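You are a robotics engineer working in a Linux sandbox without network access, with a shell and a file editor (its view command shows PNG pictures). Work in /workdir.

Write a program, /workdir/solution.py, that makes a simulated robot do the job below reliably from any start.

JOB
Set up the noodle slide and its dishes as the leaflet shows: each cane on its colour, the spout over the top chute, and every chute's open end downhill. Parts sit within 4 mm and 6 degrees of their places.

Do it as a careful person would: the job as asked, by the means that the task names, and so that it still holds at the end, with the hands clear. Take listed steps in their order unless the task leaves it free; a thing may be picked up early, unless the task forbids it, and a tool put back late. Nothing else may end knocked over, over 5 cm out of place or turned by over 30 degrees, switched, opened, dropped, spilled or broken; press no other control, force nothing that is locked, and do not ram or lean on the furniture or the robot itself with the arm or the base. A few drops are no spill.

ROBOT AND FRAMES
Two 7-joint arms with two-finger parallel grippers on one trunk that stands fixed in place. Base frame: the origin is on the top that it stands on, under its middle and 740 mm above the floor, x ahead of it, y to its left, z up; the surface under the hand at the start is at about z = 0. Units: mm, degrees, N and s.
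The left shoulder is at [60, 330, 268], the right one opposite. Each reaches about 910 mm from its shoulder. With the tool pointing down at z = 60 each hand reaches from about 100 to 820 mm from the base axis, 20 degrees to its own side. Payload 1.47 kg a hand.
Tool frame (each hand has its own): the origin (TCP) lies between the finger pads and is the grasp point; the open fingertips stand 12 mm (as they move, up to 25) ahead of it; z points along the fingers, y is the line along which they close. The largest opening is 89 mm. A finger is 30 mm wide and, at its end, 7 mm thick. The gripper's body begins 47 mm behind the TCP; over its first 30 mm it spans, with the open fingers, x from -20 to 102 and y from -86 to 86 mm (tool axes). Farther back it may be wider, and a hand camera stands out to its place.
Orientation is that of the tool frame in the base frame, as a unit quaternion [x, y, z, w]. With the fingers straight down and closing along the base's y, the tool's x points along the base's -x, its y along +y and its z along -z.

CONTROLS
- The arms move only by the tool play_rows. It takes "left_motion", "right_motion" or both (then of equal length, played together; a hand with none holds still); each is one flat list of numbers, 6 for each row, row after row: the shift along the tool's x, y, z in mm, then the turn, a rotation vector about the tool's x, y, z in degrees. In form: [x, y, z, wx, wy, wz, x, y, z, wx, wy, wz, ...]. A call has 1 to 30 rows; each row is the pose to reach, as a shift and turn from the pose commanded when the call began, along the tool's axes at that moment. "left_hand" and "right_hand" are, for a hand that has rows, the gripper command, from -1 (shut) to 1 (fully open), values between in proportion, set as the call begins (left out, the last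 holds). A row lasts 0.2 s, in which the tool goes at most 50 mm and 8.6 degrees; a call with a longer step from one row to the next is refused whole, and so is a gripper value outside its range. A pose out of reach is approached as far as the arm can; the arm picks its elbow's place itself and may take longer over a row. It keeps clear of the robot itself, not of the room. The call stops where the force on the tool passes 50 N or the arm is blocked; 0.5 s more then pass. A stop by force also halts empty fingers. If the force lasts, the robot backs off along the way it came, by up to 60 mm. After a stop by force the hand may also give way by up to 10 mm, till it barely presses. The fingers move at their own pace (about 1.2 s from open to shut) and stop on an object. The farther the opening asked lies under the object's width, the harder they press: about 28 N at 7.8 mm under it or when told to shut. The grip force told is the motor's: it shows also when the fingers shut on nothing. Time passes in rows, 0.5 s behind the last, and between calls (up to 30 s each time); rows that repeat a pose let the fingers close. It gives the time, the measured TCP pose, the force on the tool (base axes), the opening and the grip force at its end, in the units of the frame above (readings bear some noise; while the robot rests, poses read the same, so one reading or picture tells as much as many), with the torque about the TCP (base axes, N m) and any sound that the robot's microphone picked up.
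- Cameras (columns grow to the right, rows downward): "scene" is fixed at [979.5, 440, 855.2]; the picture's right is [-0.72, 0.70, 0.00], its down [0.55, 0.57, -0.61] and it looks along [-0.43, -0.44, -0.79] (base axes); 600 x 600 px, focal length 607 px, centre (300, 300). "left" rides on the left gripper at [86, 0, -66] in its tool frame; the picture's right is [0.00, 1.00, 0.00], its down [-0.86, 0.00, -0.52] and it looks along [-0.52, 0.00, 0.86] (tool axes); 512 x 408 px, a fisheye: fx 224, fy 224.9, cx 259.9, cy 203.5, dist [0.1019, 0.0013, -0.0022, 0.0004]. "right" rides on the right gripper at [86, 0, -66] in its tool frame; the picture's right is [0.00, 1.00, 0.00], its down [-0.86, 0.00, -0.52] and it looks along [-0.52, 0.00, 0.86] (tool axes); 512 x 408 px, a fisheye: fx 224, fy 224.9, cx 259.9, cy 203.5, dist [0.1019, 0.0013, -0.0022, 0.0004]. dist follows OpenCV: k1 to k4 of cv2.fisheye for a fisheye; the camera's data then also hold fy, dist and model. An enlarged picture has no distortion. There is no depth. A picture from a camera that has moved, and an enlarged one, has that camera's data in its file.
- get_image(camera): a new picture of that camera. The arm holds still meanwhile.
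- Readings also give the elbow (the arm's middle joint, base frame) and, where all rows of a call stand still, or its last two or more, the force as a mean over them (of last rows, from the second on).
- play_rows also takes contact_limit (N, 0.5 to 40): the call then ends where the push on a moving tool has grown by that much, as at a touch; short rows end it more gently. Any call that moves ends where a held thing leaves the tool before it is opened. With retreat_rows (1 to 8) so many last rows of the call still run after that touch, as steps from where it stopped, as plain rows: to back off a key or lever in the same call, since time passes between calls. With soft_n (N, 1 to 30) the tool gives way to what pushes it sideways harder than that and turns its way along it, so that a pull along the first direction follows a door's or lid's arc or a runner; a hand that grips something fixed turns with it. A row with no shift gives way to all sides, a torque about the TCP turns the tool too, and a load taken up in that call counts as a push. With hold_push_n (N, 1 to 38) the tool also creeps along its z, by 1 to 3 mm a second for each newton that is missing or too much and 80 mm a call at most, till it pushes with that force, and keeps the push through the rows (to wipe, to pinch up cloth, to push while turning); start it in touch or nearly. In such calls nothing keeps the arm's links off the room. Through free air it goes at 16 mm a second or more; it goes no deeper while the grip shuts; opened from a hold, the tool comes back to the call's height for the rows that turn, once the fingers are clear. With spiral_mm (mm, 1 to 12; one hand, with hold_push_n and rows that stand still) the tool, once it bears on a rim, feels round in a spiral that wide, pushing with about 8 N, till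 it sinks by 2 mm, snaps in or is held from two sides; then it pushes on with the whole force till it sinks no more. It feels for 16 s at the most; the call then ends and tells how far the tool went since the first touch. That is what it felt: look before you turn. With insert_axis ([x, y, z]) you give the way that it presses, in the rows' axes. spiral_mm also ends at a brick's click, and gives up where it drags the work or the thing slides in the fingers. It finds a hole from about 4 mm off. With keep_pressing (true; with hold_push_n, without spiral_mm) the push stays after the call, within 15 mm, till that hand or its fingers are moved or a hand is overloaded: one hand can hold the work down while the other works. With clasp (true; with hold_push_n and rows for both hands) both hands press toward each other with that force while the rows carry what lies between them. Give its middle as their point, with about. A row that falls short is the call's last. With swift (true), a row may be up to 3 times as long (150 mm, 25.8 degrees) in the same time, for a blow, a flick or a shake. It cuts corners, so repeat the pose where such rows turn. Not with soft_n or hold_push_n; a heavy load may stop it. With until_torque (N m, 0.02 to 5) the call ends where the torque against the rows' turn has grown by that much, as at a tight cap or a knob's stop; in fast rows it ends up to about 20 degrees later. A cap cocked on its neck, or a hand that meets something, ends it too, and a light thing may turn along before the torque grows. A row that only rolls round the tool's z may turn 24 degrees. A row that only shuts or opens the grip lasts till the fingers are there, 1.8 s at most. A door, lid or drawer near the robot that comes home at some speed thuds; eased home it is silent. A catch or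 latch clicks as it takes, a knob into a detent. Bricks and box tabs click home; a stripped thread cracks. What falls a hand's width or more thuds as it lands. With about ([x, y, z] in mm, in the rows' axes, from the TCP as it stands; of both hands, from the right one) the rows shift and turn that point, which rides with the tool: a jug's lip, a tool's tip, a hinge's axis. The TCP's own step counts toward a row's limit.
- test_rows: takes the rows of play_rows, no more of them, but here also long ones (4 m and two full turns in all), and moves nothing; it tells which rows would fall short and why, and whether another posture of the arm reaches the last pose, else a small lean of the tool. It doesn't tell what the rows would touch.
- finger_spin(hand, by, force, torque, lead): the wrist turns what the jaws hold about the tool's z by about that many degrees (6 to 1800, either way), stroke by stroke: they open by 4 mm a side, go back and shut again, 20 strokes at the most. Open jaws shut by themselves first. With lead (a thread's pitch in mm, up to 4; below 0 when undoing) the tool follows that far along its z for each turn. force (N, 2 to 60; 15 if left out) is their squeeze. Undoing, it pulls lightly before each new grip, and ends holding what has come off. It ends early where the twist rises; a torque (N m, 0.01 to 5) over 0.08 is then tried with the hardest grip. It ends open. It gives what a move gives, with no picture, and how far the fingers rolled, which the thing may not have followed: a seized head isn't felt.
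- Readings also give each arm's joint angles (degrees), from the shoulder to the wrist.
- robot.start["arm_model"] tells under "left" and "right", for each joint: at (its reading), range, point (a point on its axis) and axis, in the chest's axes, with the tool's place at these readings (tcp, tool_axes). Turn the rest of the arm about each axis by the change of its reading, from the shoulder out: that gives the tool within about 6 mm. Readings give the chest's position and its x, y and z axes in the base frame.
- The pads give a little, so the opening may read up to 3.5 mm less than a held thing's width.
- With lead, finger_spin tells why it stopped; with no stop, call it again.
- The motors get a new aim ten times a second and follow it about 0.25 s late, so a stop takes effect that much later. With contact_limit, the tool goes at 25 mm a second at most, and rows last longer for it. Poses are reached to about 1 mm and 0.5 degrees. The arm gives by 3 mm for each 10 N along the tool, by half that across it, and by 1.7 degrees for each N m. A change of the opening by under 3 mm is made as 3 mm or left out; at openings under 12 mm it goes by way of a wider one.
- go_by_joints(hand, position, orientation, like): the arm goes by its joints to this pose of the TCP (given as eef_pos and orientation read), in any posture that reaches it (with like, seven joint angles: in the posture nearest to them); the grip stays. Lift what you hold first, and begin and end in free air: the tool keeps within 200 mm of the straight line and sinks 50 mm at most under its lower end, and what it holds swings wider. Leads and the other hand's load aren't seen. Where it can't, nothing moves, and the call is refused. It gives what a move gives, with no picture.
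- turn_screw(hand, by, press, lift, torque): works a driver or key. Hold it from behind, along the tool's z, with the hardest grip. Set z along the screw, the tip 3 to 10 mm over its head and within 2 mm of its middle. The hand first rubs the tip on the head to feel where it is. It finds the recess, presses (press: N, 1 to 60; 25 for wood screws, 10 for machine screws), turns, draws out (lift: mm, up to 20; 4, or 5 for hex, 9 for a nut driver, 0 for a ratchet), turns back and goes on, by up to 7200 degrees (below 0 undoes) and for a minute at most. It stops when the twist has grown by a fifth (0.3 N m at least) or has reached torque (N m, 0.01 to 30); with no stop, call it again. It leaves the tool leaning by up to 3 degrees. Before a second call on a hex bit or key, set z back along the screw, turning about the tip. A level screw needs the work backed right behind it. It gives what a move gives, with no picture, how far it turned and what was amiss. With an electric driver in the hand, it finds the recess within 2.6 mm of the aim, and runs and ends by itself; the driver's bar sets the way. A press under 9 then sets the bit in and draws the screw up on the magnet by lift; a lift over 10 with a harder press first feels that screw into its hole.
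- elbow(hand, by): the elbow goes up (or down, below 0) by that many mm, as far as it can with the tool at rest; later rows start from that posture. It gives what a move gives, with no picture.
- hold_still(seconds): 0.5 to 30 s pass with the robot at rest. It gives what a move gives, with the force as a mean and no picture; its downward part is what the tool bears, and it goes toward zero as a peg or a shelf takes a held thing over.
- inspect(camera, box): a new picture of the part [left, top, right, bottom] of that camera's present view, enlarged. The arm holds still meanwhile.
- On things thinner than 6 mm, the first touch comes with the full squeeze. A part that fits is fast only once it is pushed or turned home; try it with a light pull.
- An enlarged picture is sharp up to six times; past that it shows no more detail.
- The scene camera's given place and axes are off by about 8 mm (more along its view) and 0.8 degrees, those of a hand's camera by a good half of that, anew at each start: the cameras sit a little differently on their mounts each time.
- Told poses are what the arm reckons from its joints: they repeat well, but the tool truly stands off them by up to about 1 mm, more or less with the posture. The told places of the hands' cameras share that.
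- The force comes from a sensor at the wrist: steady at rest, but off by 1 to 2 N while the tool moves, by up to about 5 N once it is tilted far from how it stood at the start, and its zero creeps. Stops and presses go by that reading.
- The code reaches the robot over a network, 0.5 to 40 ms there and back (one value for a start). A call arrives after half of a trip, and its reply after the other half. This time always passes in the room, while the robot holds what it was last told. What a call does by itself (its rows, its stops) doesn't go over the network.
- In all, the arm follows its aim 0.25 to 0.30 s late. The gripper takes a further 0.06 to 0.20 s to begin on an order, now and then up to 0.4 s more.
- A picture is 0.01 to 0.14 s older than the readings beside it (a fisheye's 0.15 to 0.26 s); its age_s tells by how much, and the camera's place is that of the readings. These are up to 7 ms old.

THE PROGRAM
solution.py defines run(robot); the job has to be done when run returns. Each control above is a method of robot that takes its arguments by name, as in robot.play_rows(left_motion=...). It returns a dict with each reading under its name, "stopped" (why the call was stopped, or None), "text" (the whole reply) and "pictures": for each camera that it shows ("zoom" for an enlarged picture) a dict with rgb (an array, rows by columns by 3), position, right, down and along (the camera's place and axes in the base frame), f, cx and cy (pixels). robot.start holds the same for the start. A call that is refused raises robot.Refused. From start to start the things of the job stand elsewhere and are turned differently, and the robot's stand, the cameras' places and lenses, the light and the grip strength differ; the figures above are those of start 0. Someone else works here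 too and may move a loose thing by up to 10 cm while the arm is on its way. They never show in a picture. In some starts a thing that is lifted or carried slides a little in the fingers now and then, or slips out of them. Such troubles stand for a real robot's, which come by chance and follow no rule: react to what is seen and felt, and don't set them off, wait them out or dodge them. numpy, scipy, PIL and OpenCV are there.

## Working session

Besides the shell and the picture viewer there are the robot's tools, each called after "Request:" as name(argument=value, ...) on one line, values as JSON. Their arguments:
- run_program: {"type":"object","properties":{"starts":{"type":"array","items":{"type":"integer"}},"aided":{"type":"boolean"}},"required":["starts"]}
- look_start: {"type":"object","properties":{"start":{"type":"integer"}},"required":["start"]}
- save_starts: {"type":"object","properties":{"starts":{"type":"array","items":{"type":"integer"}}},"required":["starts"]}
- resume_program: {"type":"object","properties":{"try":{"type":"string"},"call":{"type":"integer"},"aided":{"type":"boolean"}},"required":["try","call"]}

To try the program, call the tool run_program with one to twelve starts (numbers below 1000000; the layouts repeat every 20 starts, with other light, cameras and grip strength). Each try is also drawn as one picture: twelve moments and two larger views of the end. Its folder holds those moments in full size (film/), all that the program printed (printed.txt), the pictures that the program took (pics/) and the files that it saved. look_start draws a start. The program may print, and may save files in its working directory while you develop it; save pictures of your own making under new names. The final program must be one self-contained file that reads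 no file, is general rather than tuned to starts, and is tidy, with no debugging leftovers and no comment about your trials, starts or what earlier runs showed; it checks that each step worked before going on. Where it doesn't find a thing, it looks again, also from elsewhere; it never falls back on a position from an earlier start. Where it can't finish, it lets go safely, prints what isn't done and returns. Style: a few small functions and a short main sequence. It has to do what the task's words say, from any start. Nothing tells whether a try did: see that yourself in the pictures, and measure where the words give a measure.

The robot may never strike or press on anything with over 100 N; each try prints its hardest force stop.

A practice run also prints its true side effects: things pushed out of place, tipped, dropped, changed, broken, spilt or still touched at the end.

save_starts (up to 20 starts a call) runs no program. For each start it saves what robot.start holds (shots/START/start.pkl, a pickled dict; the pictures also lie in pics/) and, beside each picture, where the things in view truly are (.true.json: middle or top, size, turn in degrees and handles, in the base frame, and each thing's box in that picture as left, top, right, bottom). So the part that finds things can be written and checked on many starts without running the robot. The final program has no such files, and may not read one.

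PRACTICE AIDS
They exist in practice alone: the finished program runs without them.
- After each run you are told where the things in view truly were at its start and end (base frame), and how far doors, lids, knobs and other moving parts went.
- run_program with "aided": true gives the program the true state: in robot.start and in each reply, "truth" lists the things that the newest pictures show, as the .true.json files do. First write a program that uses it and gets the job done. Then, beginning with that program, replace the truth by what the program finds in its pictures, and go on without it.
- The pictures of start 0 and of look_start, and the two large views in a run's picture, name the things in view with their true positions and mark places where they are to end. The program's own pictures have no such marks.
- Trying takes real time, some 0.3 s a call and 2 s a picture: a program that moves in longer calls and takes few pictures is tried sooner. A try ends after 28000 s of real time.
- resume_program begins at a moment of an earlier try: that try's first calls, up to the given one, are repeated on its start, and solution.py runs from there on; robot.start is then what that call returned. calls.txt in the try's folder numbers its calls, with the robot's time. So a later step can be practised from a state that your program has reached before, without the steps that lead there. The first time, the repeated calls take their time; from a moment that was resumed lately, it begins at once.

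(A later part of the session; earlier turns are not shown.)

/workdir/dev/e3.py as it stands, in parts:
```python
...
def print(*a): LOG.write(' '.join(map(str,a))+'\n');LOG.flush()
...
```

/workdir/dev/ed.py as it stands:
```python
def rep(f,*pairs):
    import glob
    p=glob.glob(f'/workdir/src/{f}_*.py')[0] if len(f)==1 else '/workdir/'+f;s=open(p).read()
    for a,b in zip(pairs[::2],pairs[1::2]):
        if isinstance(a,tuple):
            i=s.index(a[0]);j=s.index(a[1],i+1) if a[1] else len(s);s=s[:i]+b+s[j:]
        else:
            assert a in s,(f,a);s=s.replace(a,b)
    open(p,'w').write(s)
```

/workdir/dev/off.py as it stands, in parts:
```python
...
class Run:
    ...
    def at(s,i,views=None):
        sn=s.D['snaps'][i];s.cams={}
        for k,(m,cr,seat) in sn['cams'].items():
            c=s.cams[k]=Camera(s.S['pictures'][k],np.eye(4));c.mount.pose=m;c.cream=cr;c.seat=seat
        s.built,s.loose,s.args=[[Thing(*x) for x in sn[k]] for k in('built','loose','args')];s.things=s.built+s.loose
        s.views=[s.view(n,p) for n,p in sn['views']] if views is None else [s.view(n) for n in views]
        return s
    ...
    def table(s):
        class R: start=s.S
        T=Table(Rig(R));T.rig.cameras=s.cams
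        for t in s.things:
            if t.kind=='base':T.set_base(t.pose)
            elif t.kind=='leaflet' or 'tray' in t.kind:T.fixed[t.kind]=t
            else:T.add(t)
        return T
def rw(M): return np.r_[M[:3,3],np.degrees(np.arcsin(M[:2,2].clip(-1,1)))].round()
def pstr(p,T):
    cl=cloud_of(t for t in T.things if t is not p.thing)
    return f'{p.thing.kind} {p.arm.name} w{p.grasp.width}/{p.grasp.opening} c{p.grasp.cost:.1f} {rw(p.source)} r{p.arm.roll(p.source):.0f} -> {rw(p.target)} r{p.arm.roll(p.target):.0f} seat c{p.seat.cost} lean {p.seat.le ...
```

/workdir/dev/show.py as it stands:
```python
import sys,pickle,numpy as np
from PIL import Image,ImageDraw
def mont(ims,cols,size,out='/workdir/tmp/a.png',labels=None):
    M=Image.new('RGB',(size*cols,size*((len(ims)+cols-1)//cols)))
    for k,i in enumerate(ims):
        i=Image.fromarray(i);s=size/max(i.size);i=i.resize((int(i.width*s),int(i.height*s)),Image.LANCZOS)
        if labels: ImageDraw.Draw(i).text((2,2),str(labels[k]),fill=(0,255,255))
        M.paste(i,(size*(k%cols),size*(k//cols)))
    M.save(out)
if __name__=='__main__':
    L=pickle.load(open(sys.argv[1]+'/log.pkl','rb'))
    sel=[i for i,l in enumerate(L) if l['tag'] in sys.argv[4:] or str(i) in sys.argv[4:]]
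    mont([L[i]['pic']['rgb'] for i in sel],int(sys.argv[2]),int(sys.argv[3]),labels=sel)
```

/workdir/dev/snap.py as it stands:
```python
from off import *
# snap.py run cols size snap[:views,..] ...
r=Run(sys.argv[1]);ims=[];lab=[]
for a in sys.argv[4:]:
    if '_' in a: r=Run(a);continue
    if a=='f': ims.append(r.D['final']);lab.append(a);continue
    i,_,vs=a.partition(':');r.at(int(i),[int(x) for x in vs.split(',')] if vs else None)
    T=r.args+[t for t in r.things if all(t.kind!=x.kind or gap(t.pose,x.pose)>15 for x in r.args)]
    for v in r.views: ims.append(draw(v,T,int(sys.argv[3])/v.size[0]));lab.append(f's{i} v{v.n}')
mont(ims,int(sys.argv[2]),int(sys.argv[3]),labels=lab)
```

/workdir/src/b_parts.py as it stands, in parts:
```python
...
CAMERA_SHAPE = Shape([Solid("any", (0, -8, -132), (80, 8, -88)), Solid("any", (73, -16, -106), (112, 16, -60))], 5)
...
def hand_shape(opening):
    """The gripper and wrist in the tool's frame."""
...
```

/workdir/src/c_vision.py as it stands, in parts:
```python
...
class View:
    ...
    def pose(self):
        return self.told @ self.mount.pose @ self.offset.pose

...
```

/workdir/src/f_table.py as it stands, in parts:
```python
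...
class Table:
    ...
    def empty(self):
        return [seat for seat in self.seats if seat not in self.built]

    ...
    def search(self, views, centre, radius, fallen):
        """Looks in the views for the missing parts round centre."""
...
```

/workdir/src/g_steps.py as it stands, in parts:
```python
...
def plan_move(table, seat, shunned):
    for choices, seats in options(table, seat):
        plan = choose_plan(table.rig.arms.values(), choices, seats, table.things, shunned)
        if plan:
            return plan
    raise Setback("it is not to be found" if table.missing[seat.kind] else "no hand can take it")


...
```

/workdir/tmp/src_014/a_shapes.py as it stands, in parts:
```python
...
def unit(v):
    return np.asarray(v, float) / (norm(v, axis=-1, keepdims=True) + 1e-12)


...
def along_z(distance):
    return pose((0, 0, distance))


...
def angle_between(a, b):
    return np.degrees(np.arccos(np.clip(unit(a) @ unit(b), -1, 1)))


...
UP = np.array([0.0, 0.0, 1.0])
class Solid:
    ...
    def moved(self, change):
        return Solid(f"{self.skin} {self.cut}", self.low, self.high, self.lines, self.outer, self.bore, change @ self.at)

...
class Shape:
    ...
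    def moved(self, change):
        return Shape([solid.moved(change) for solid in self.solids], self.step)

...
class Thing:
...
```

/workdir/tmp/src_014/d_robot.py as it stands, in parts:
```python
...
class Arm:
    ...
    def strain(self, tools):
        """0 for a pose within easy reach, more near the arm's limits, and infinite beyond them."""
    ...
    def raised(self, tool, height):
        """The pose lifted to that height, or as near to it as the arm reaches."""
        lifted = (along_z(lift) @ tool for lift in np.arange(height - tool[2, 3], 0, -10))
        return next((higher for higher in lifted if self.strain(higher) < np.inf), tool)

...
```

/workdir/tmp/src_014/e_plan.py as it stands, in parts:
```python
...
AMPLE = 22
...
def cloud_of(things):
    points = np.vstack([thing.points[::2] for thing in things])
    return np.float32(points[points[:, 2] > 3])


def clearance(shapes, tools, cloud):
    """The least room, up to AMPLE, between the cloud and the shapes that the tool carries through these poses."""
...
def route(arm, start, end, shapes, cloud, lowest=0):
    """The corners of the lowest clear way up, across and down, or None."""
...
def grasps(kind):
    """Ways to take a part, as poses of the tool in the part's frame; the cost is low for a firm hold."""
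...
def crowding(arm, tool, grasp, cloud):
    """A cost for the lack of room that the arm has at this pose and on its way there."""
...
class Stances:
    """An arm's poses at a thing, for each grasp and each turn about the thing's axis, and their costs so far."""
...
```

```bash
cd /workdir && ./py - <<'E'
from ed import rep
rep('d','(300 - stretch) / 60','(260 - stretch) / 110')
E
for r in 014_start10:265 014_start8:447 014_start9:775 014_start11:795 014_start11:334 014_start14:901; do ./lq ${r%:*} ${r#*:} $((${r#*:}+1)); done; ./lq 014_start11 334 352 1;  ./lq 014_start14 901 922 1
```

```text
>> advance s98 call 272 <lid 
 PLAN right <spout [374.1 -295.2 6.9 -22.7 -26.3 -173.6] > w 42/64 seatc 0 src [356.9 -318.3 57.7 -8.3 5 37.6] roll 142 dst [398.3 -327 64.8 -36.8 0.3 -0.4] roll 181
>> advance s150 call 476 <lid 
!! plan_move no hand can take it
>> advance s294 call 820 <chute 
!! plan_move no hand can take it
>> advance s318 call 830 <chute 
!! plan_move no hand can take it
>> advance s126 call 347 <yellow cane 
 PLAN left <yellow cane [379 251.4 -0.1 -0.2 -0.3 -89.9] te[0.1 0.7 0.2]> w 24/46 seatc 0 src [381.8 250 48.2 -9 3.9 -21.3] roll 174 dst [690.6 -24.3 64.3 -0.1 -9.9 89.2] roll 296
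>> advance s370 call 938 <spout 
 PLAN right <spout [509.9 -332.2 27.3 57.2 -3.9 -94] > w 42/64 seatc 0 src [568.7 -336.2 39.7 -37.1 2.5 -3.9] roll 183 dst [516.9 -123.8 242.8 -41.8 13.3 162.3] roll 52
>> advance s126 call 347 <yellow cane 
 PLAN left <yellow cane [379 251.4 -0.1 -0.2 -0.3 -89.9] te[0.1 0.7 0.2]> w 24/46 seatc 0 src [381.8 250 48.2 -9 3.9 -21.3] roll 174 dst [690.6 -24.3 64.3 -0.1 -9.9 89.2] roll 296
 350 630.70 l 6 [389.2 246.5 95.8 -9 4 -21.5] F [0 0.2 -1.2] w 46.4 
 = pin_down s129-130 <yellow cane [379.2 251.4 -0.2 -0.3 0.1 -90] te[-0.1 0.5 0.2]> v117,v118 3 -> 0.84
 353 632.40 l 2 [389.9 247.5 95.6 -9.3 3.6 -20.9] F [0.1 0.1 -1.3] w 46.4 
 354 635.10 l 11 cl [381.8 250.4 48 -8.8 3.3 -21.6] F [0.1 0.4 -1.2] w 46.4 
 = pin_down s131-132 <yellow cane [380.1 251.7 -0.3 -0.2 -0.1 -90.1] te[-1 0.3 0.4]> v119 3 -> 0.72
 356 637.00 l 1 left_hand [382 250.4 48.1 -8.8 3.3 -21.6] F [0.1 0.2 -1.1] w 24.0 
 357 638.50 l 5 [381.6 250.4 72.3 -8.8 3.3 -21.5] F [0.1 0.4 -1.4] w 24.0 
>> put_back s133 call 357 PLAN left <yellow cane [379 251.4 -0.1 -0.2 -0.3 -89.9] te[0.1 0.7 0.2]> w 24/46 seatc 0 src [381.8 250 48.2 -9 3.9 -21.3] roll 174 dst [690.6 -24.3 64.3 -0.1 -9.9 
 358 641.20 l 10 [381.2 249.9 71.8 -8.8 4 -21.5] F [0.2 0.3 -1.2] w 24.0 
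 359 644.80 l 15 cl [381.7 249.9 48.3 -8.8 4 -21.5] F [0.3 0.4 -0.6] w 24.0 stopped in row 15 touch
 360 646.10 l 1 left_hand [381.7 249.9 48.2 -8.8 4 -21.5] F [0.4 0.3 -0.9] w 46.1 
 361 647.90 l 6 [388.8 246.4 95.7 -8.8 4 -21.5] F [0.1 0.1 -1.2] w 46.1 
>> recheck s134 call 361 <yellow cane [379.1 251.4 -0 -0.5 -0.3 -90.1] te[0.1 0.8 0.1]>
 362 649.30 l 4 [388.5 246.3 259.7 -8.7 4 -21.5] F [0 0.3 -0.9] w 45.4 
>> advance s370 call 938 <spout 
 PLAN right <spout [509.9 -332.2 27.3 57.2 -3.9 -94] > w 42/64 seatc 0 src [568.7 -336.2 39.7 -37.1 2.5 -3.9] roll 183 dst [516.9 -123.8 242.8 -41.8 13.3 162.3] roll 52
 939 1664.80 r 1 right_hand [506.4 -194.7 358.6 14.6 -10.1 56.9] F [0.2 -0.1 -0.4] w 64.0 
 941 1668.40 r 11 [599.9 -338 76.2 -37 2.5 -4.1] F [0.4 0 -1] w 64.0 
 = pin_down s373-374 <spout [509.4 -333.7 25.6 57.2 -3.4 -93.5] > v313,v314 3 -> 0.77
 944 1670.10 r 2 [598.5 -340.5 74.5 -36.9 3.7 -1.6] F [0.5 0.1 -0.8] w 64.0 
 945 1672.80 r 11 cl [568.5 -337.6 39.3 -36.8 3.7 -1.6] F [0.6 -0.2 -0.8] w 64.0 
 = pin_down s375-376 <spout [508.3 -334.5 25 57.2 -2.3 -91.8] > v315 3 -> 0.79
 947 1675.00 r 1 right_hand [568.5 -337.7 39.1 -36.8 3.6 -1.6] F [0.8 -0.3 -0.7] w 40.6 
 948 1676.70 r 6 [568.3 -337.5 62.9 -36.9 3.6 -1.6] F [0.5 -0.2 -1.1] w 40.6 
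>> put_back s377 call 948 PLAN right <spout [509.9 -332.2 27.3 57.2 -3.9 -94] > w 42/64 seatc 0 src [568.7 -336.2 39.7 -37.1 2.5 -3.9] roll 183 dst [516.9 -123.8 242.8 -41.8 13.3 162.3] roll
 949 1678.20 r 2 [568.9 -336.3 63.7 -37 2.4 -3.9] F [0.6 -0.1 -1.1] w 40.6 
 950 1682.00 r 18 cl [569 -336.1 38.4 -37.1 2.6 -3.9] F [0.3 0.1 0.1] w 40.6 stopped in row 17 touch
 951 1683.20 r 1 right_hand [568.9 -336.1 38.4 -37.1 2.6 -3.9] F [0.6 0.2 -0.8] w 63.6 
 952 1685.00 r 6 [600 -337.9 74.5 -37.1 2.6 -3.9] F [0.6 -0.1 -0.9] w 63.6 
>> recheck s378 call 952 <spout [510.2 -332.1 26 57.2 -3.9 -94.1] >
 953 1687.20 r 7 [618.1 -370.9 285.7 -9.9 12.3 26.7] F [0.3 -0.2 -0.7] w 64.0 
 955 1689.50 r 1 right_hand [624.4 -380.4 345.6 -1.7 14.9 34.3] F [0.4 0.1 -0.6] w 88.9 
```

```bash
cd /workdir && ./py - <<'E'
from off import *
def dbg(arm,start,end,shapes,cloud):
    for height in np.arange(min(start[2, 3], end[2, 3]), 480, 40):
        rise, fall = arm.raised(start, height), arm.raised(end, height)
        way = np.array([rise, *arm.way(rise, fall, 20)])
        print('  h %.0f %.0f %.0f room %.1f'%(height,rise[2,3],fall[2,3],clearance(shapes, way, cloud)),'strain',''.join('X' if s==np.inf else str(int(s*4.9)) for s in arm.strain(way)))
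for name,i in (('014_start11',126),('014_start14',370)):
    r=Run(name);T=r.at(i).table();st=T.empty[0];p=plan_move(T,st,[]);print(pstr(p,T))
    shapes = hand_shape(p.grasp.width), CAMERA_SHAPE, p.thing.shape.moved(inv(p.source) @ p.at)
    dbg(p.arm,along_z(24)@p.source,along_z(st.depth+22)@p.target,shapes,cloud_of(t for t in T.things if t is not p.thing))
for name,i in (('014_start10',98),('014_start8',150),('014_start9',294),('014_start11',318)):
    r=Run(name);T=r.at(i).table();st=T.empty[0];print(name,[(t.kind,rw(t.pose),round(t.lean)) for t in T.loose if t.kind==st.kind])
    try:p=plan_move(T,st,[]);print(pstr(p,T))
    except Setback as e:print(e)
E
./py dev/snap.py 014_start8 3 500 f 014_start9 f 014_start11 f; grep -n "= pin_down" runs/014_start8/log.txt | tail -1 | cut -c1-200;  grep -n "= pin_down" runs/014_start9/log.txt | tail -1 | cut -c1-200; grep -n "= pin_down.*chute" runs/014_start11/log.txt | tail -4 | cut -c1-200
```

```text
yellow cane left w24/46 c2.3 [379. 254.  48.  -1. -10.] r90 -> [691. -24.  64.  -0. -10.] r116 seat c0 lean 0 e0.1 c0.0 e1.0 c0.5
  h 72 72 106 room -4.8 strain 000000000000000000001X
  h 112 112 106 room -4.6 strain 000000000000000000001X
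  h 152 152 106 room -2.7 strain 0000000000000000000001X
  h 192 192 106 room 7.7 strain 0000000000000000000001X
  h 232 232 106 room 13.2 strain 0000000000000000000001X
  h 272 272 106 room 17.9 strain 00000000000000000000001X
  h 312 312 106 room 19.5 strain 000000000000000000000002X
  h 352 352 106 room 19.5 strain 0000000000000000000000002X
  h 392 392 106 room 19.5 strain 00000000000000000000000002X
  h 432 432 106 room 19.5 strain 000000000000000000000000002X
  h 472 472 106 room 19.5 strain 0000000000000000000000000002X
spout right w42/64 c3.2 [ 569. -336.   40.  -40.    3.] r183 -> [ 517. -124.  243.  -47.   13.] r52 seat c0 lean 0 e2.1 c3.3 e3.4 c0.0
  h 64 64 277 room 3.0 strain 1111111111111112222233344X
  h 104 104 277 room 5.6 strain 1111111111222222223333444X
  h 144 144 277 room 10.3 strain 2222222222233333333344444X
  h 184 184 277 room 14.2 strain 444444444444444444444444X
  h 224 184 277 room 14.2 strain 444444444444444444444444X
  h 264 184 277 room 14.2 strain 444444444444444444444444X
  h 304 184 277 room 14.2 strain 444444444444444444444444X
  h 344 184 277 room 14.2 strain 444444444444444444444444X
  h 384 184 277 room 14.2 strain 444444444444444444444444X
  h 424 184 277 room 14.2 strain 444444444444444444444444X
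  h 464 184 277 room 14.2 strain 444444444444444444444444X
014_start10 [('lid', array([ 322., -382.,    3.,   -0.,    0.]), 0)]
lid right w14/36 c6.7 [ 321. -381.   45.    0.   -0.] r51 -> [655. -58.  83.  -0.   0.] r229 seat c0 lean 0 e0.4 c0.4 e0.0 c0.5
014_start8 [('lid', array([ 660., -265.,   28.,   48.,   -2.]), 132)]
no hand can take it
014_start9 [('chute', array([644., -51.,  52.,   1.,  -8.]), 8)]
no hand can take it
014_start11 [('chute', array([608., 293.,  16.,  78.,  -3.]), 78)]
no hand can take it
444:  = pin_down s147-148 <lid [ 659.8 -264.5   28.3   42.5   -1.7   69. ] true-est [ -0.8  -0.1 -13.7] tilt 133 yaw 102.0> v150,v151,v152,v153,v154  -> 0.80 cpu 1.2
772:  = pin_down s291-292 <chute [643.6 -50.5  52.4   1.1  -8.   91.8] true-est [-2.2 37.1  7.6] tilt 0 yaw -88.0> v268,v269,v270  -> 0.60 cpu 2.8
555:  = pin_down s223-224 <chute [606.9 275.6   6.5  -0.5   0.6  90. ] true-est [ 0.3 -0.4  0.9] tilt 0 yaw 90.0> v193  3 -> 0.88 cpu 0.5
587:  = pin_down s228-229 <chute [608.  293.5  16.   56.   -3.5  86.5] true-est [ -0.3   1.8 -12.4] tilt 74 yaw 87.0> v201,v202,v203,v204,v205  -> 0.68 cpu 2.3
595:  = pin_down s234-235 <chute [675.8 275.2   6.6  -0.8  -0.4  88.8] true-est [-0.4  0.6  0.7] tilt 0 yaw 89.0> v206,v207  3 -> 0.85 cpu 0.7
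598:  = pin_down s236-237 <chute [675.  274.    5.9   0.3  -0.   88.7] true-est [-0.2  1.6  1.1] tilt 0 yaw 89.0> v208  3 -> 0.75 cpu 0.3
```

```bash
cd /workdir && ./py dev/snap.py 014_start8 4 400 148:150,151 f 014_start9 292 f 014_start11 229:201,202,203,204 f
```

```text
(no output)
```

View /workdir/tmp/a.png

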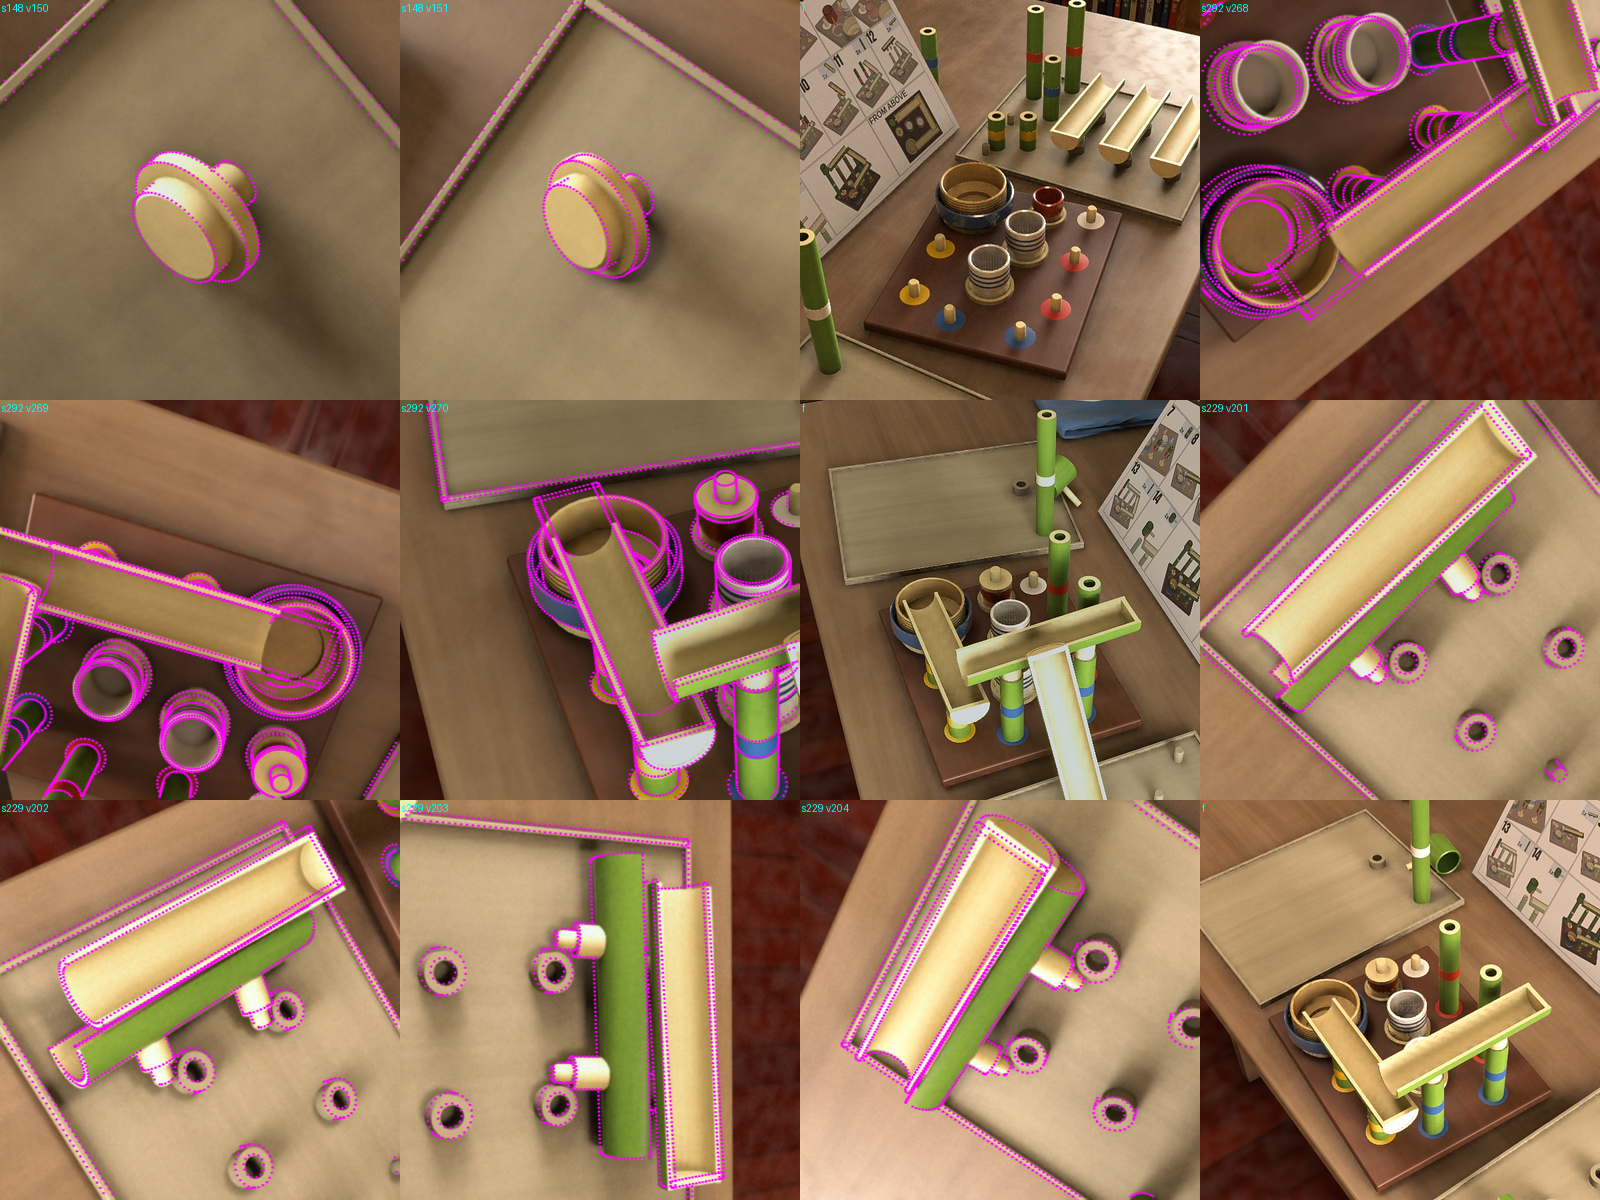

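```bash
cd /workdir && ./lq 014_start9 550 775 | cut -c1-170
```

```text
>> advance s234 call 570 <chute 
 PLAN left <chute [601.5 236.4 6.4 0.2 0.1 92.7] te[0.4 -0.8 0.6]> w 40/62 seatc 0 src [601.6 236.4 43.5 -0.2 -0.1 -87.3] roll 103 dst [486.7 -51.1 181.1 0 0 -88.1] roll 
 = pin_down s237-238 <chute [602.4 235.7 5.2 -0.3 -0.3 93.2] te[-0.3 0 2]> v195,v196 3 -> 0.81
 = pin_down s239-240 <chute [603.1 234.6 5.3 0 -0.2 92.9] te[-1.1 1.1 1.9]> v197 3 -> 0.57
!! advance DROP <chute [554.3 115.1 172.6 -0.6 -0.1 92.3] te[-6 -71.4 -73.5]>
!! advance dropped for practice
 = base s241 v198 moved [-0.09, -0.0, -0.07] 0.54 0.54 0.88 0.86 0.60 0.56 0.90 0.76 0.73 0.82 0.45 0.72 0.27 0.72 0.66
>> recheck s242 call 589 <chute [548.7 42.9 99 -0 -0 1.8] te[-0.2 -4.9 -1]>
 = pin_down s244-245 <chute [548.8 41.2 99.8 0.2 -4.3 1.5] te[-0.3 -1 -1.5]> v200,v201,v202 -> 0.76
 + <chute [548.8 41.2 99.8 0.2 -4.3 1.5] te[-0.3 -1 -1.5]> loose
>> search s247 call 612 v203,v204,v205,v206 [553.9 115.1 0] 150
>> search s248 call 626 v207,v208,v209,v210 [600 -40 0] 220
>> search s249 call 640 v211,v212,v213,v214 [600 320 0] 220
 = pin_down s251-252 <chute [544.8 78.8 47.6 9.3 40 -89.1] te[4.5 6.6 -16.4]> v215,v216,v217,v218,v219 -> 0.41
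 = pin_down s255-256 <chute [520.4 93.5 48.7 36.5 9.6 81.5] te[15.2 8.1 -41.6]> v220,v221,v222,v223,v224 -> 0.27
 = pin_down s259-260 <chute [542 81.1 20.9 5.6 21 -96.7] te[9.1 13.8 -13.7]> v225,v226,v227,v228,v229 -> 0.29
 = pin_down s263-264 <chute [521.3 81.2 53.9 36.2 29.4 -88.1] te[14.4 9.4 -20.9]> v230,v231,v232,v233,v234 -> 0.35
>> search s266 call 708 v235,v236,v237,v238 [350 -40 0] 220
 = pin_down s268-269 <chute [556.5 59.2 118.4 -11.7 -8 13.3] te[-2.1 -17 -10.3]> v239,v240,v241 -> 0.46
 = pin_down s272-273 <chute [552.9 52.5 109.1 -6.3 -10.6 8.1] te[-1.2 -9 -4.9]> v242,v243,v244 -> 0.49
>> search s275 call 741 v245,v246,v247,v248 [350 320 0] 220
>> search s276 call 754 v249,v250,v251,v252 [600 -400 0] 220
>> search s277 call 767 v253,v254,v255,v256 [350 -400 0] 220
>> advance s278 call 767 <chute 
 PLAN left <chute [548.8 41.2 99.8 0.2 -4.3 1.5] te[-0.3 -1 -1.5]> w 40/62 seatc 0 src [548.9 37 154.7 -0.2 4.3 1.5] roll 213 dst [548.7 42.9 154.1 0 0 1.8] roll 212
 = pin_down s281-282 <chute [548.9 41.4 99.9 0 -4.3 1.6] te[-0.3 -1.2 -1.6]> v257,v258 3 -> 0.72
>> recheck s283 call 781 <chute [548.8 41.2 99.8 0.2 -4.3 1.5] te[-0.3 -1 -1.5]>
 = pin_down s285-286 <chute [548.9 43 99.5 0.1 -1.8 1.7] te[-0.4 -1.1 -0.4]> v259,v260,v261 -> 0.75
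 + <chute [548.9 43 99.5 0.1 -1.8 1.7] te[-0.4 -1.1 -0.4]> BUILT [0.2 0.1 0.5 0 -1.8 -0.1]
!! advance the fingers did not get hold of it
 = base s288 v262 moved [-0.95, 0.18, 0.15] 0.55 0.54 0.87 0.93 0.59 0.53 0.87 0.68 0.73 0.81 0.50 0.84 0.79 0.74 0.63
>> search s289 call 809 v264,v265,v266,v267 [586.6 60.3 0] 150
 = pin_down s291-292 <chute [643.6 -50.5 52.4 1.1 -8 91.8] te[-2.2 37.1 7.6]> v268,v269,v270 -> 0.60
 + <chute [643.6 -50.5 52.4 1.1 -8 91.8] te[-2.2 37.1 7.6]> loose
>> advance s294 call 820 <chute 
```

```bash
cd /workdir && cat > tmp/t14.py <<'E'
from off import *
r=Run(sys.argv[1]);T=r.at(int(sys.argv[2])).table();st=T.empty[0];x=[t for t in T.loose if t.kind==st.kind][0]
cl=cloud_of(t for t in T.things if t is not x);G=grasps(x.kind)
for arm in T.rig.arms.values():
    S=Stances(arm,x,x.pose,x.pose,cl)
    rows=[]
    for i in range(len(G)):
        for k in np.argsort(S.costs[i])[:3]:
            if S.costs[i,k]<60:
                t=S.tools[i,k];sh=hand_shape(G[i].opening),CAMERA_SHAPE,hand_shape(G[i].width)
                rows.append((round(float(min(min(Thing('hand',t,s).bottom for s in sh),clearance(sh,[t],cl))),1),G[i].width,G[i].opening,'rel',round(angle_between(G[i].pose[:3,2],-UP)),'e%.1f'%S.costs[i,k],'g%.1f'%G[i].cost,'c%.1f'%crowding(arm,t,G[i],cl),rw(t).tolist()))
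    print(arm.name,len(rows))
    for q in sorted(rows,reverse=True)[:6]:print('  ',q)
t0=time.time()
try:p=plan_move(T,st,[]);print(pstr(p,T))
except Setback as e:print(e)
print(time.time()-t0)
E
./py tmp/t14.py 014_start11 318; ./py tmp/t14.py 014_start8 150
```

```text
left 20
   (-3.0, 20, 42, 'rel', 130, 'e3.4', 'g4.3', 'cinf', [607.0, 334.0, 30.0, 51.0, -3.0])
   (-3.0, 20, 42, 'rel', 120, 'e1.9', 'g3.3', 'cinf', [608.0, 333.0, 30.0, 42.0, -2.0])
   (-3.0, 20, 42, 'rel', 105, 'e0.8', 'g3.5', 'cinf', [612.0, 333.0, 33.0, 27.0, -1.0])
   (-3.0, 20, 42, 'rel', 90, 'e0.1', 'g3.8', 'cinf', [616.0, 333.0, 34.0, 12.0, -0.0])
   (-3.1, 20, 30, 'rel', 90, 'e0.1', 'g4.2', 'cinf', [611.0, 253.0, 34.0, 12.0, -0.0])
   (-3.2, 20, 30, 'rel', 130, 'e3.4', 'g4.8', 'cinf', [607.0, 334.0, 30.0, 51.0, -3.0])
right 28
   (-3.1, 20, 42, 'rel', 150, 'e14.7', 'g6.0', 'cinf', [601.0, 254.0, 34.0, 71.0, -3.0])
   (-3.1, 20, 30, 'rel', 150, 'e14.7', 'g6.5', 'cinf', [601.0, 254.0, 34.0, 71.0, -3.0])
   (-3.4, 20, 42, 'rel', 140, 'e10.2', 'g5.0', 'cinf', [600.0, 254.0, 26.0, 61.0, -3.0])
   (-3.4, 20, 42, 'rel', 140, 'e10.1', 'g5.0', 'cinf', [601.0, 254.0, 27.0, 61.0, -3.0])
   (-3.4, 20, 42, 'rel', 130, 'e6.9', 'g4.3', 'cinf', [603.0, 254.0, 30.0, 51.0, -3.0])
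   (-3.4, 20, 42, 'rel', 130, 'e6.9', 'g4.3', 'cinf', [601.0, 254.0, 28.0, 51.0, -3.0])
no hand can take it
2.125824451446533
left 348
   (-3.3, 40, 50, 'rel', 150, 'e3.0', 'g8.0', 'cinf', [667.0, -249.0, 34.0, 27.0, -27.0])
   (-3.3, 40, 50, 'rel', 150, 'e3.0', 'g8.0', 'cinf', [667.0, -249.0, 34.0, 27.0, -27.0])
   (-3.5, 40, 50, 'rel', 150, 'e3.1', 'g8.0', 'cinf', [660.0, -258.0, 34.0, 27.0, -27.0])
   (-3.5, 40, 50, 'rel', 150, 'e3.1', 'g8.0', 'cinf', [660.0, -258.0, 34.0, 27.0, -27.0])
   (-4.0, 40, 50, 'rel', 150, 'e3.1', 'g8.0', 'cinf', [661.0, -257.0, 33.0, 27.0, -27.0])
   (-4.0, 40, 50, 'rel', 150, 'e3.1', 'g8.0', 'cinf', [661.0, -257.0, 33.0, 27.0, -27.0])
right 642
   (8.4, 40, 62, 'rel', 150, 'e0.4', 'g7.5', 'c1.8', [672.0, -265.0, 41.0, 18.0, -1.0])
   (8.4, 40, 50, 'rel', 150, 'e0.4', 'g8.0', 'c1.8', [672.0, -265.0, 41.0, 18.0, -1.0])
   (7.8, 40, 62, 'rel', 130, 'e0.0', 'g7.5', 'c2.1', [669.0, -265.0, 37.0, -2.0, 0.0])
   (7.8, 40, 50, 'rel', 130, 'e0.0', 'g8.0', 'c2.1', [669.0, -265.0, 37.0, -2.0, 0.0])
   (7.7, 40, 62, 'rel', 130, 'e0.0', 'g7.5', 'c2.2', [667.0, -265.0, 37.0, -2.0, 0.0])
   (7.7, 40, 50, 'rel', 130, 'e0.0', 'g8.0', 'c2.2', [667.0, -265.0, 37.0, -2.0, 0.0])
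no hand can take it
2.234278678894043
```

```bash
cd /workdir && for r in runs/01[134]*; do n=$(grep -n "slipped out" $r/log.txt | grep advance | cut -d: -f1); for k in $n; do echo == $r; ./lq ${r#runs/} $((k-4)) $k 1 | cut -c1-200; done; done
```

```text
== runs/013_start2
 = pin_down s129-130 <yellow cane [423.4 233.1 5.6 0.2 0.1 -95.7] te[0.6 1.8 0.4]> v110 3 -> 0.68
 317 554.60 l 1 left_hand [424.6 233.4 59.9 0.1 -0.2 -99.2] F [-0.1 0.1 0] w 23.7 
 318 556.40 l 6 [424.9 233.4 83.9 0.1 -0.2 -99.1] F [-0.4 0 -0.1] w 23.7 
 319 557.80 l 30 [423.9 233.4 143.7 0.1 -0.2 -99.2] F [-0.3 0.3 -0.3] w 0.0 stopped in row 4 (left hand): the held thing left the tool; the commanded pose is now the measured one stopped in 
!! advance it slipped out of the fingers
== runs/013_start4
 447 757.70 l 11 cl [490 131.1 59.3 -9.2 -2.2 8.4] F [-0.9 -0.3 0.6] w 45.5 
 = pin_down s199-200 <yellow cane [488.5 130.9 5.9 -0.4 0.1 -90.9] te[-1.4 -1 0.2]> v145 3 -> 0.74
 449 759.40 l 1 left_hand [489.5 131.1 59.3 -8.9 -1.9 8.5] F [-0.7 -0.2 0.7] w 23.7 
 450 761.10 l 6 [489.4 130.8 83.4 -8.9 -1.9 8.5] F [-1.2 -0.3 0.3] w 0.0 stopped in row 6 (left hand): the held thing left the tool; the commanded pose is now the measured one stopped in row
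!! advance it slipped out of the fingers
== runs/013_start6
 = pin_down s95-96 <cup [483.2 -281.3 5.9 -0 -0.1 -86.2] te[-0.2 0.3 0.2]> v94 3 -> 0.85
 285 505.40 r 1 right_hand [483.4 -284.7 48.9 0.6 9.8 -94.6] F [-0.2 -0.3 1.1] w 45.2 
 286 507.10 r 6 [483.6 -285.5 72.8 0.6 9.8 -94.6] F [-0.1 -0.2 -0.1] w 45.2 
 287 509.90 r 29 [490.1 -260.5 253.8 0.3 9.8 -92] F [-0.1 0 0.7] w 23.6 stopped in row 10 (right hand): the held thing left the tool; the commanded pose is now the measured one heard=thud st
!! advance it slipped out of the fingers
== runs/014_start11
 = pin_down s223-224 <chute [606.9 275.6 6.5 -0.5 0.6 90] te[0.3 -0.4 0.9]> v193 3 -> 0.88
 576 993.00 l 1 left_hand [605.7 275.3 59.7 0.5 -0.2 89.8] F [-0.2 0.1 -0.6] w 39.7 
 577 994.70 l 6 [605.8 275 84 0.6 -0.2 89.8] F [-0.4 0.5 -1.5] w 39.7 
 578 996.80 l 23 [605.6 261.6 203.8 0.6 -0.2 83] F [0 0.3 -0.9] w 0.0 stopped in row 8 (left hand): the held thing left the tool; the commanded pose is now the measured one heard=thud stoppe
!! advance it slipped out of the fingers
== runs/014_start12
 = pin_down s232-233 <red cane [475.3 373.5 5.4 0.5 0.1 -99.1] te[-0.9 1.4 0.7]> v193 3 -> 0.76
 568 940.80 l 1 left_hand [475.5 373.2 132.6 0.7 10.4 -96.6] F [0.1 -0.3 0] w 23.5 
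 569 942.50 l 6 [475.6 373 156.8 0.7 10.4 -96.6] F [0 -0.2 -0.4] w 23.5 
 570 945.60 l 30 [476.3 297.8 317.3 -0.7 7.3 -71.4] F [-0.1 -0.3 0] w 0.0 stopped in row 12 (left hand): the held thing left the tool; the commanded pose is now the measured one heard=thud s
!! advance it slipped out of the fingers
```

```bash
cd /workdir && ./py - <<'E'
from ed import rep
rep('e',('def route(','@lru_cache'),'''def route(arm, start, end, shapes, cloud, lowest=0, detours=(0,), least=8):
    """The corners of the lowest way up, across and down that has more than the least room, or None.

    Half way across it may lie to one side by any of the detours.
    """
    best, side = None, unit(np.cross(UP, (end - start)[:3, 3]))
    for height, detour in itertools.product(np.arange(max(lowest, min(start[2, 3], end[2, 3])), 480, 20), detours):
        rise, fall = arm.raised(start, height), arm.raised(end, height)
        straight = [rise, *arm.way(rise, fall)]
        middle = pose(detour * side) @ straight[len(straight) // 2]
        way = np.array([rise, *arm.way(rise, middle, 20), *arm.way(middle, fall, 20)])
        room = clearance(shapes, way, cloud) if lowest or arm.strain(way[2:-2]).sum() < np.inf else 0
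        if room > least:
            best, least = [rise, middle, fall, end], room
        if room == AMPLE:
            break
    return best


''')
E
cat > tmp/t15.py <<'E'
from off import *
import re
for name in sys.argv[1:]:
    r=Run(name);out=[]
    for l in open(f'runs/{name}/log.txt'):
        if l.startswith('>> advance'):
            T=r.at(int(re.search(r's(\d+)',l)[1])).table();st=T.empty[0]
            try:p=plan_move(T,st,[])
            except Setback:break
            shapes = hand_shape(p.grasp.width), CAMERA_SHAPE, p.thing.shape.moved(inv(p.source) @ p.at)
            a=(p.arm,along_z(24)@p.source,along_z(p.seat.depth+22)@p.target,shapes,cloud_of(t for t in T.things if t is not p.thing));s=st.kind[:5]
            for d in((0,),(0,60,-60,120,-120)):
                t0=time.time();c=route(*a,0,d,3);s+=' %.0f'%(max(x[2,3] for x in c)-p.source[2,3]+p.thing.bottom)
            out.append(s+' x%.0f %.0fs'%(c[1][0,3],time.time()-t0))
    print(name,' | '.join(out),flush=True)
E
(./py tmp/t15.py 013_start6 013_start2 011_start0 > tmp/o1 &  ./py tmp/t15.py 013_start4 013_start5 014_start7 > tmp/o2; wait; cat tmp/o1 tmp/o2)
```

```text
Traceback (most recent call last):
  File "/workdir/tmp/t15.py", line 7, in <module>
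    T=r.at(int(re.search(r's(\d+)',l)[1])).table();st=T.empty[0]
                                                      ~~~~~~~^^^
IndexError: list index out of range
Traceback (most recent call last):
  File "/workdir/tmp/t15.py", line 7, in <module>
    T=r.at(int(re.search(r's(\d+)',l)[1])).table();st=T.empty[0]
                                                      ~~~~~~~^^^
IndexError: list index out of range
```

```bash
cd /workdir && (./py tmp/t15.py 014_start12 014_start13 014_start8 > tmp/o1 &  ./py tmp/t15.py 014_start14 014_start9 014_start7 > tmp/o2; wait; cat tmp/o1 tmp/o2)
```

```text
014_start12 basin 50 50 x639 1s | basin 72 72 x578 1s | baske 86 86 x649 1s | baske 88 88 x645 0s | cup 89 89 x527 1s | cup 90 90 x549 1s | pot 147 67 x589 1s | lid 150 70 x558 0s | yello 71 71 x535 1s | yello 90 90 x556 1s | chute 91 91 x654 1s | blue  71 58 x428 0s | blue  124 124 x463 1s | chute 150 133 x478 1s | red c 190 190 x479 2s | red c 248 248 x466 5s | red c 191 191 x454 1s | chute 178 178 x543 1s | white 230 230 x464 3s | spout 241 241 x440 3s | spout 227 227 x486 0s
014_start13 basin 69 69 x521 1s | baske 89 89 x513 1s | cup 69 69 x517 0s | cup 70 70 x503 1s | cup 63 63 x512 0s | pot 90 90 x495 1s | lid 190 90 x579 1s | yello 184 184 x408 3s | yello 104 104 x362 1s | chute 90 90 x499 1s | blue  90 90 x502 1s | blue  60 60 x565 1s | blue  130 130 x463 1s | blue  134 134 x490 2s | chute 151 133 x632 5s | red c 90 90 x485 1s | red c 350 110 x444 3s | chute 190 190 x608 3s | white 292 232 x381 1s | spout 65 65 x361 0s | spout 242 242 x458 2s
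014_start8 basin 91 71 x637 1s | baske 89 89 x566 1s | baske 91 71 x647 1s | baske 88 88 x563 1s | cup 70 70 x566 0s | cup 59 59 x566 0s | cup 70 70 x553 0s | pot 89 89 x548 1s | lid 209 89 x625 1sTraceback (most recent call last):
  File "/workdir/tmp/t15.py", line 13, in <module>
    t0=time.time();c=route(*a,0,d,3);s+=' %.0f'%(max(x[2,3] for x in c)-p.source[2,3]+p.thing.bottom)
                                                                     ^
TypeError: 'NoneType' object is not iterable
```

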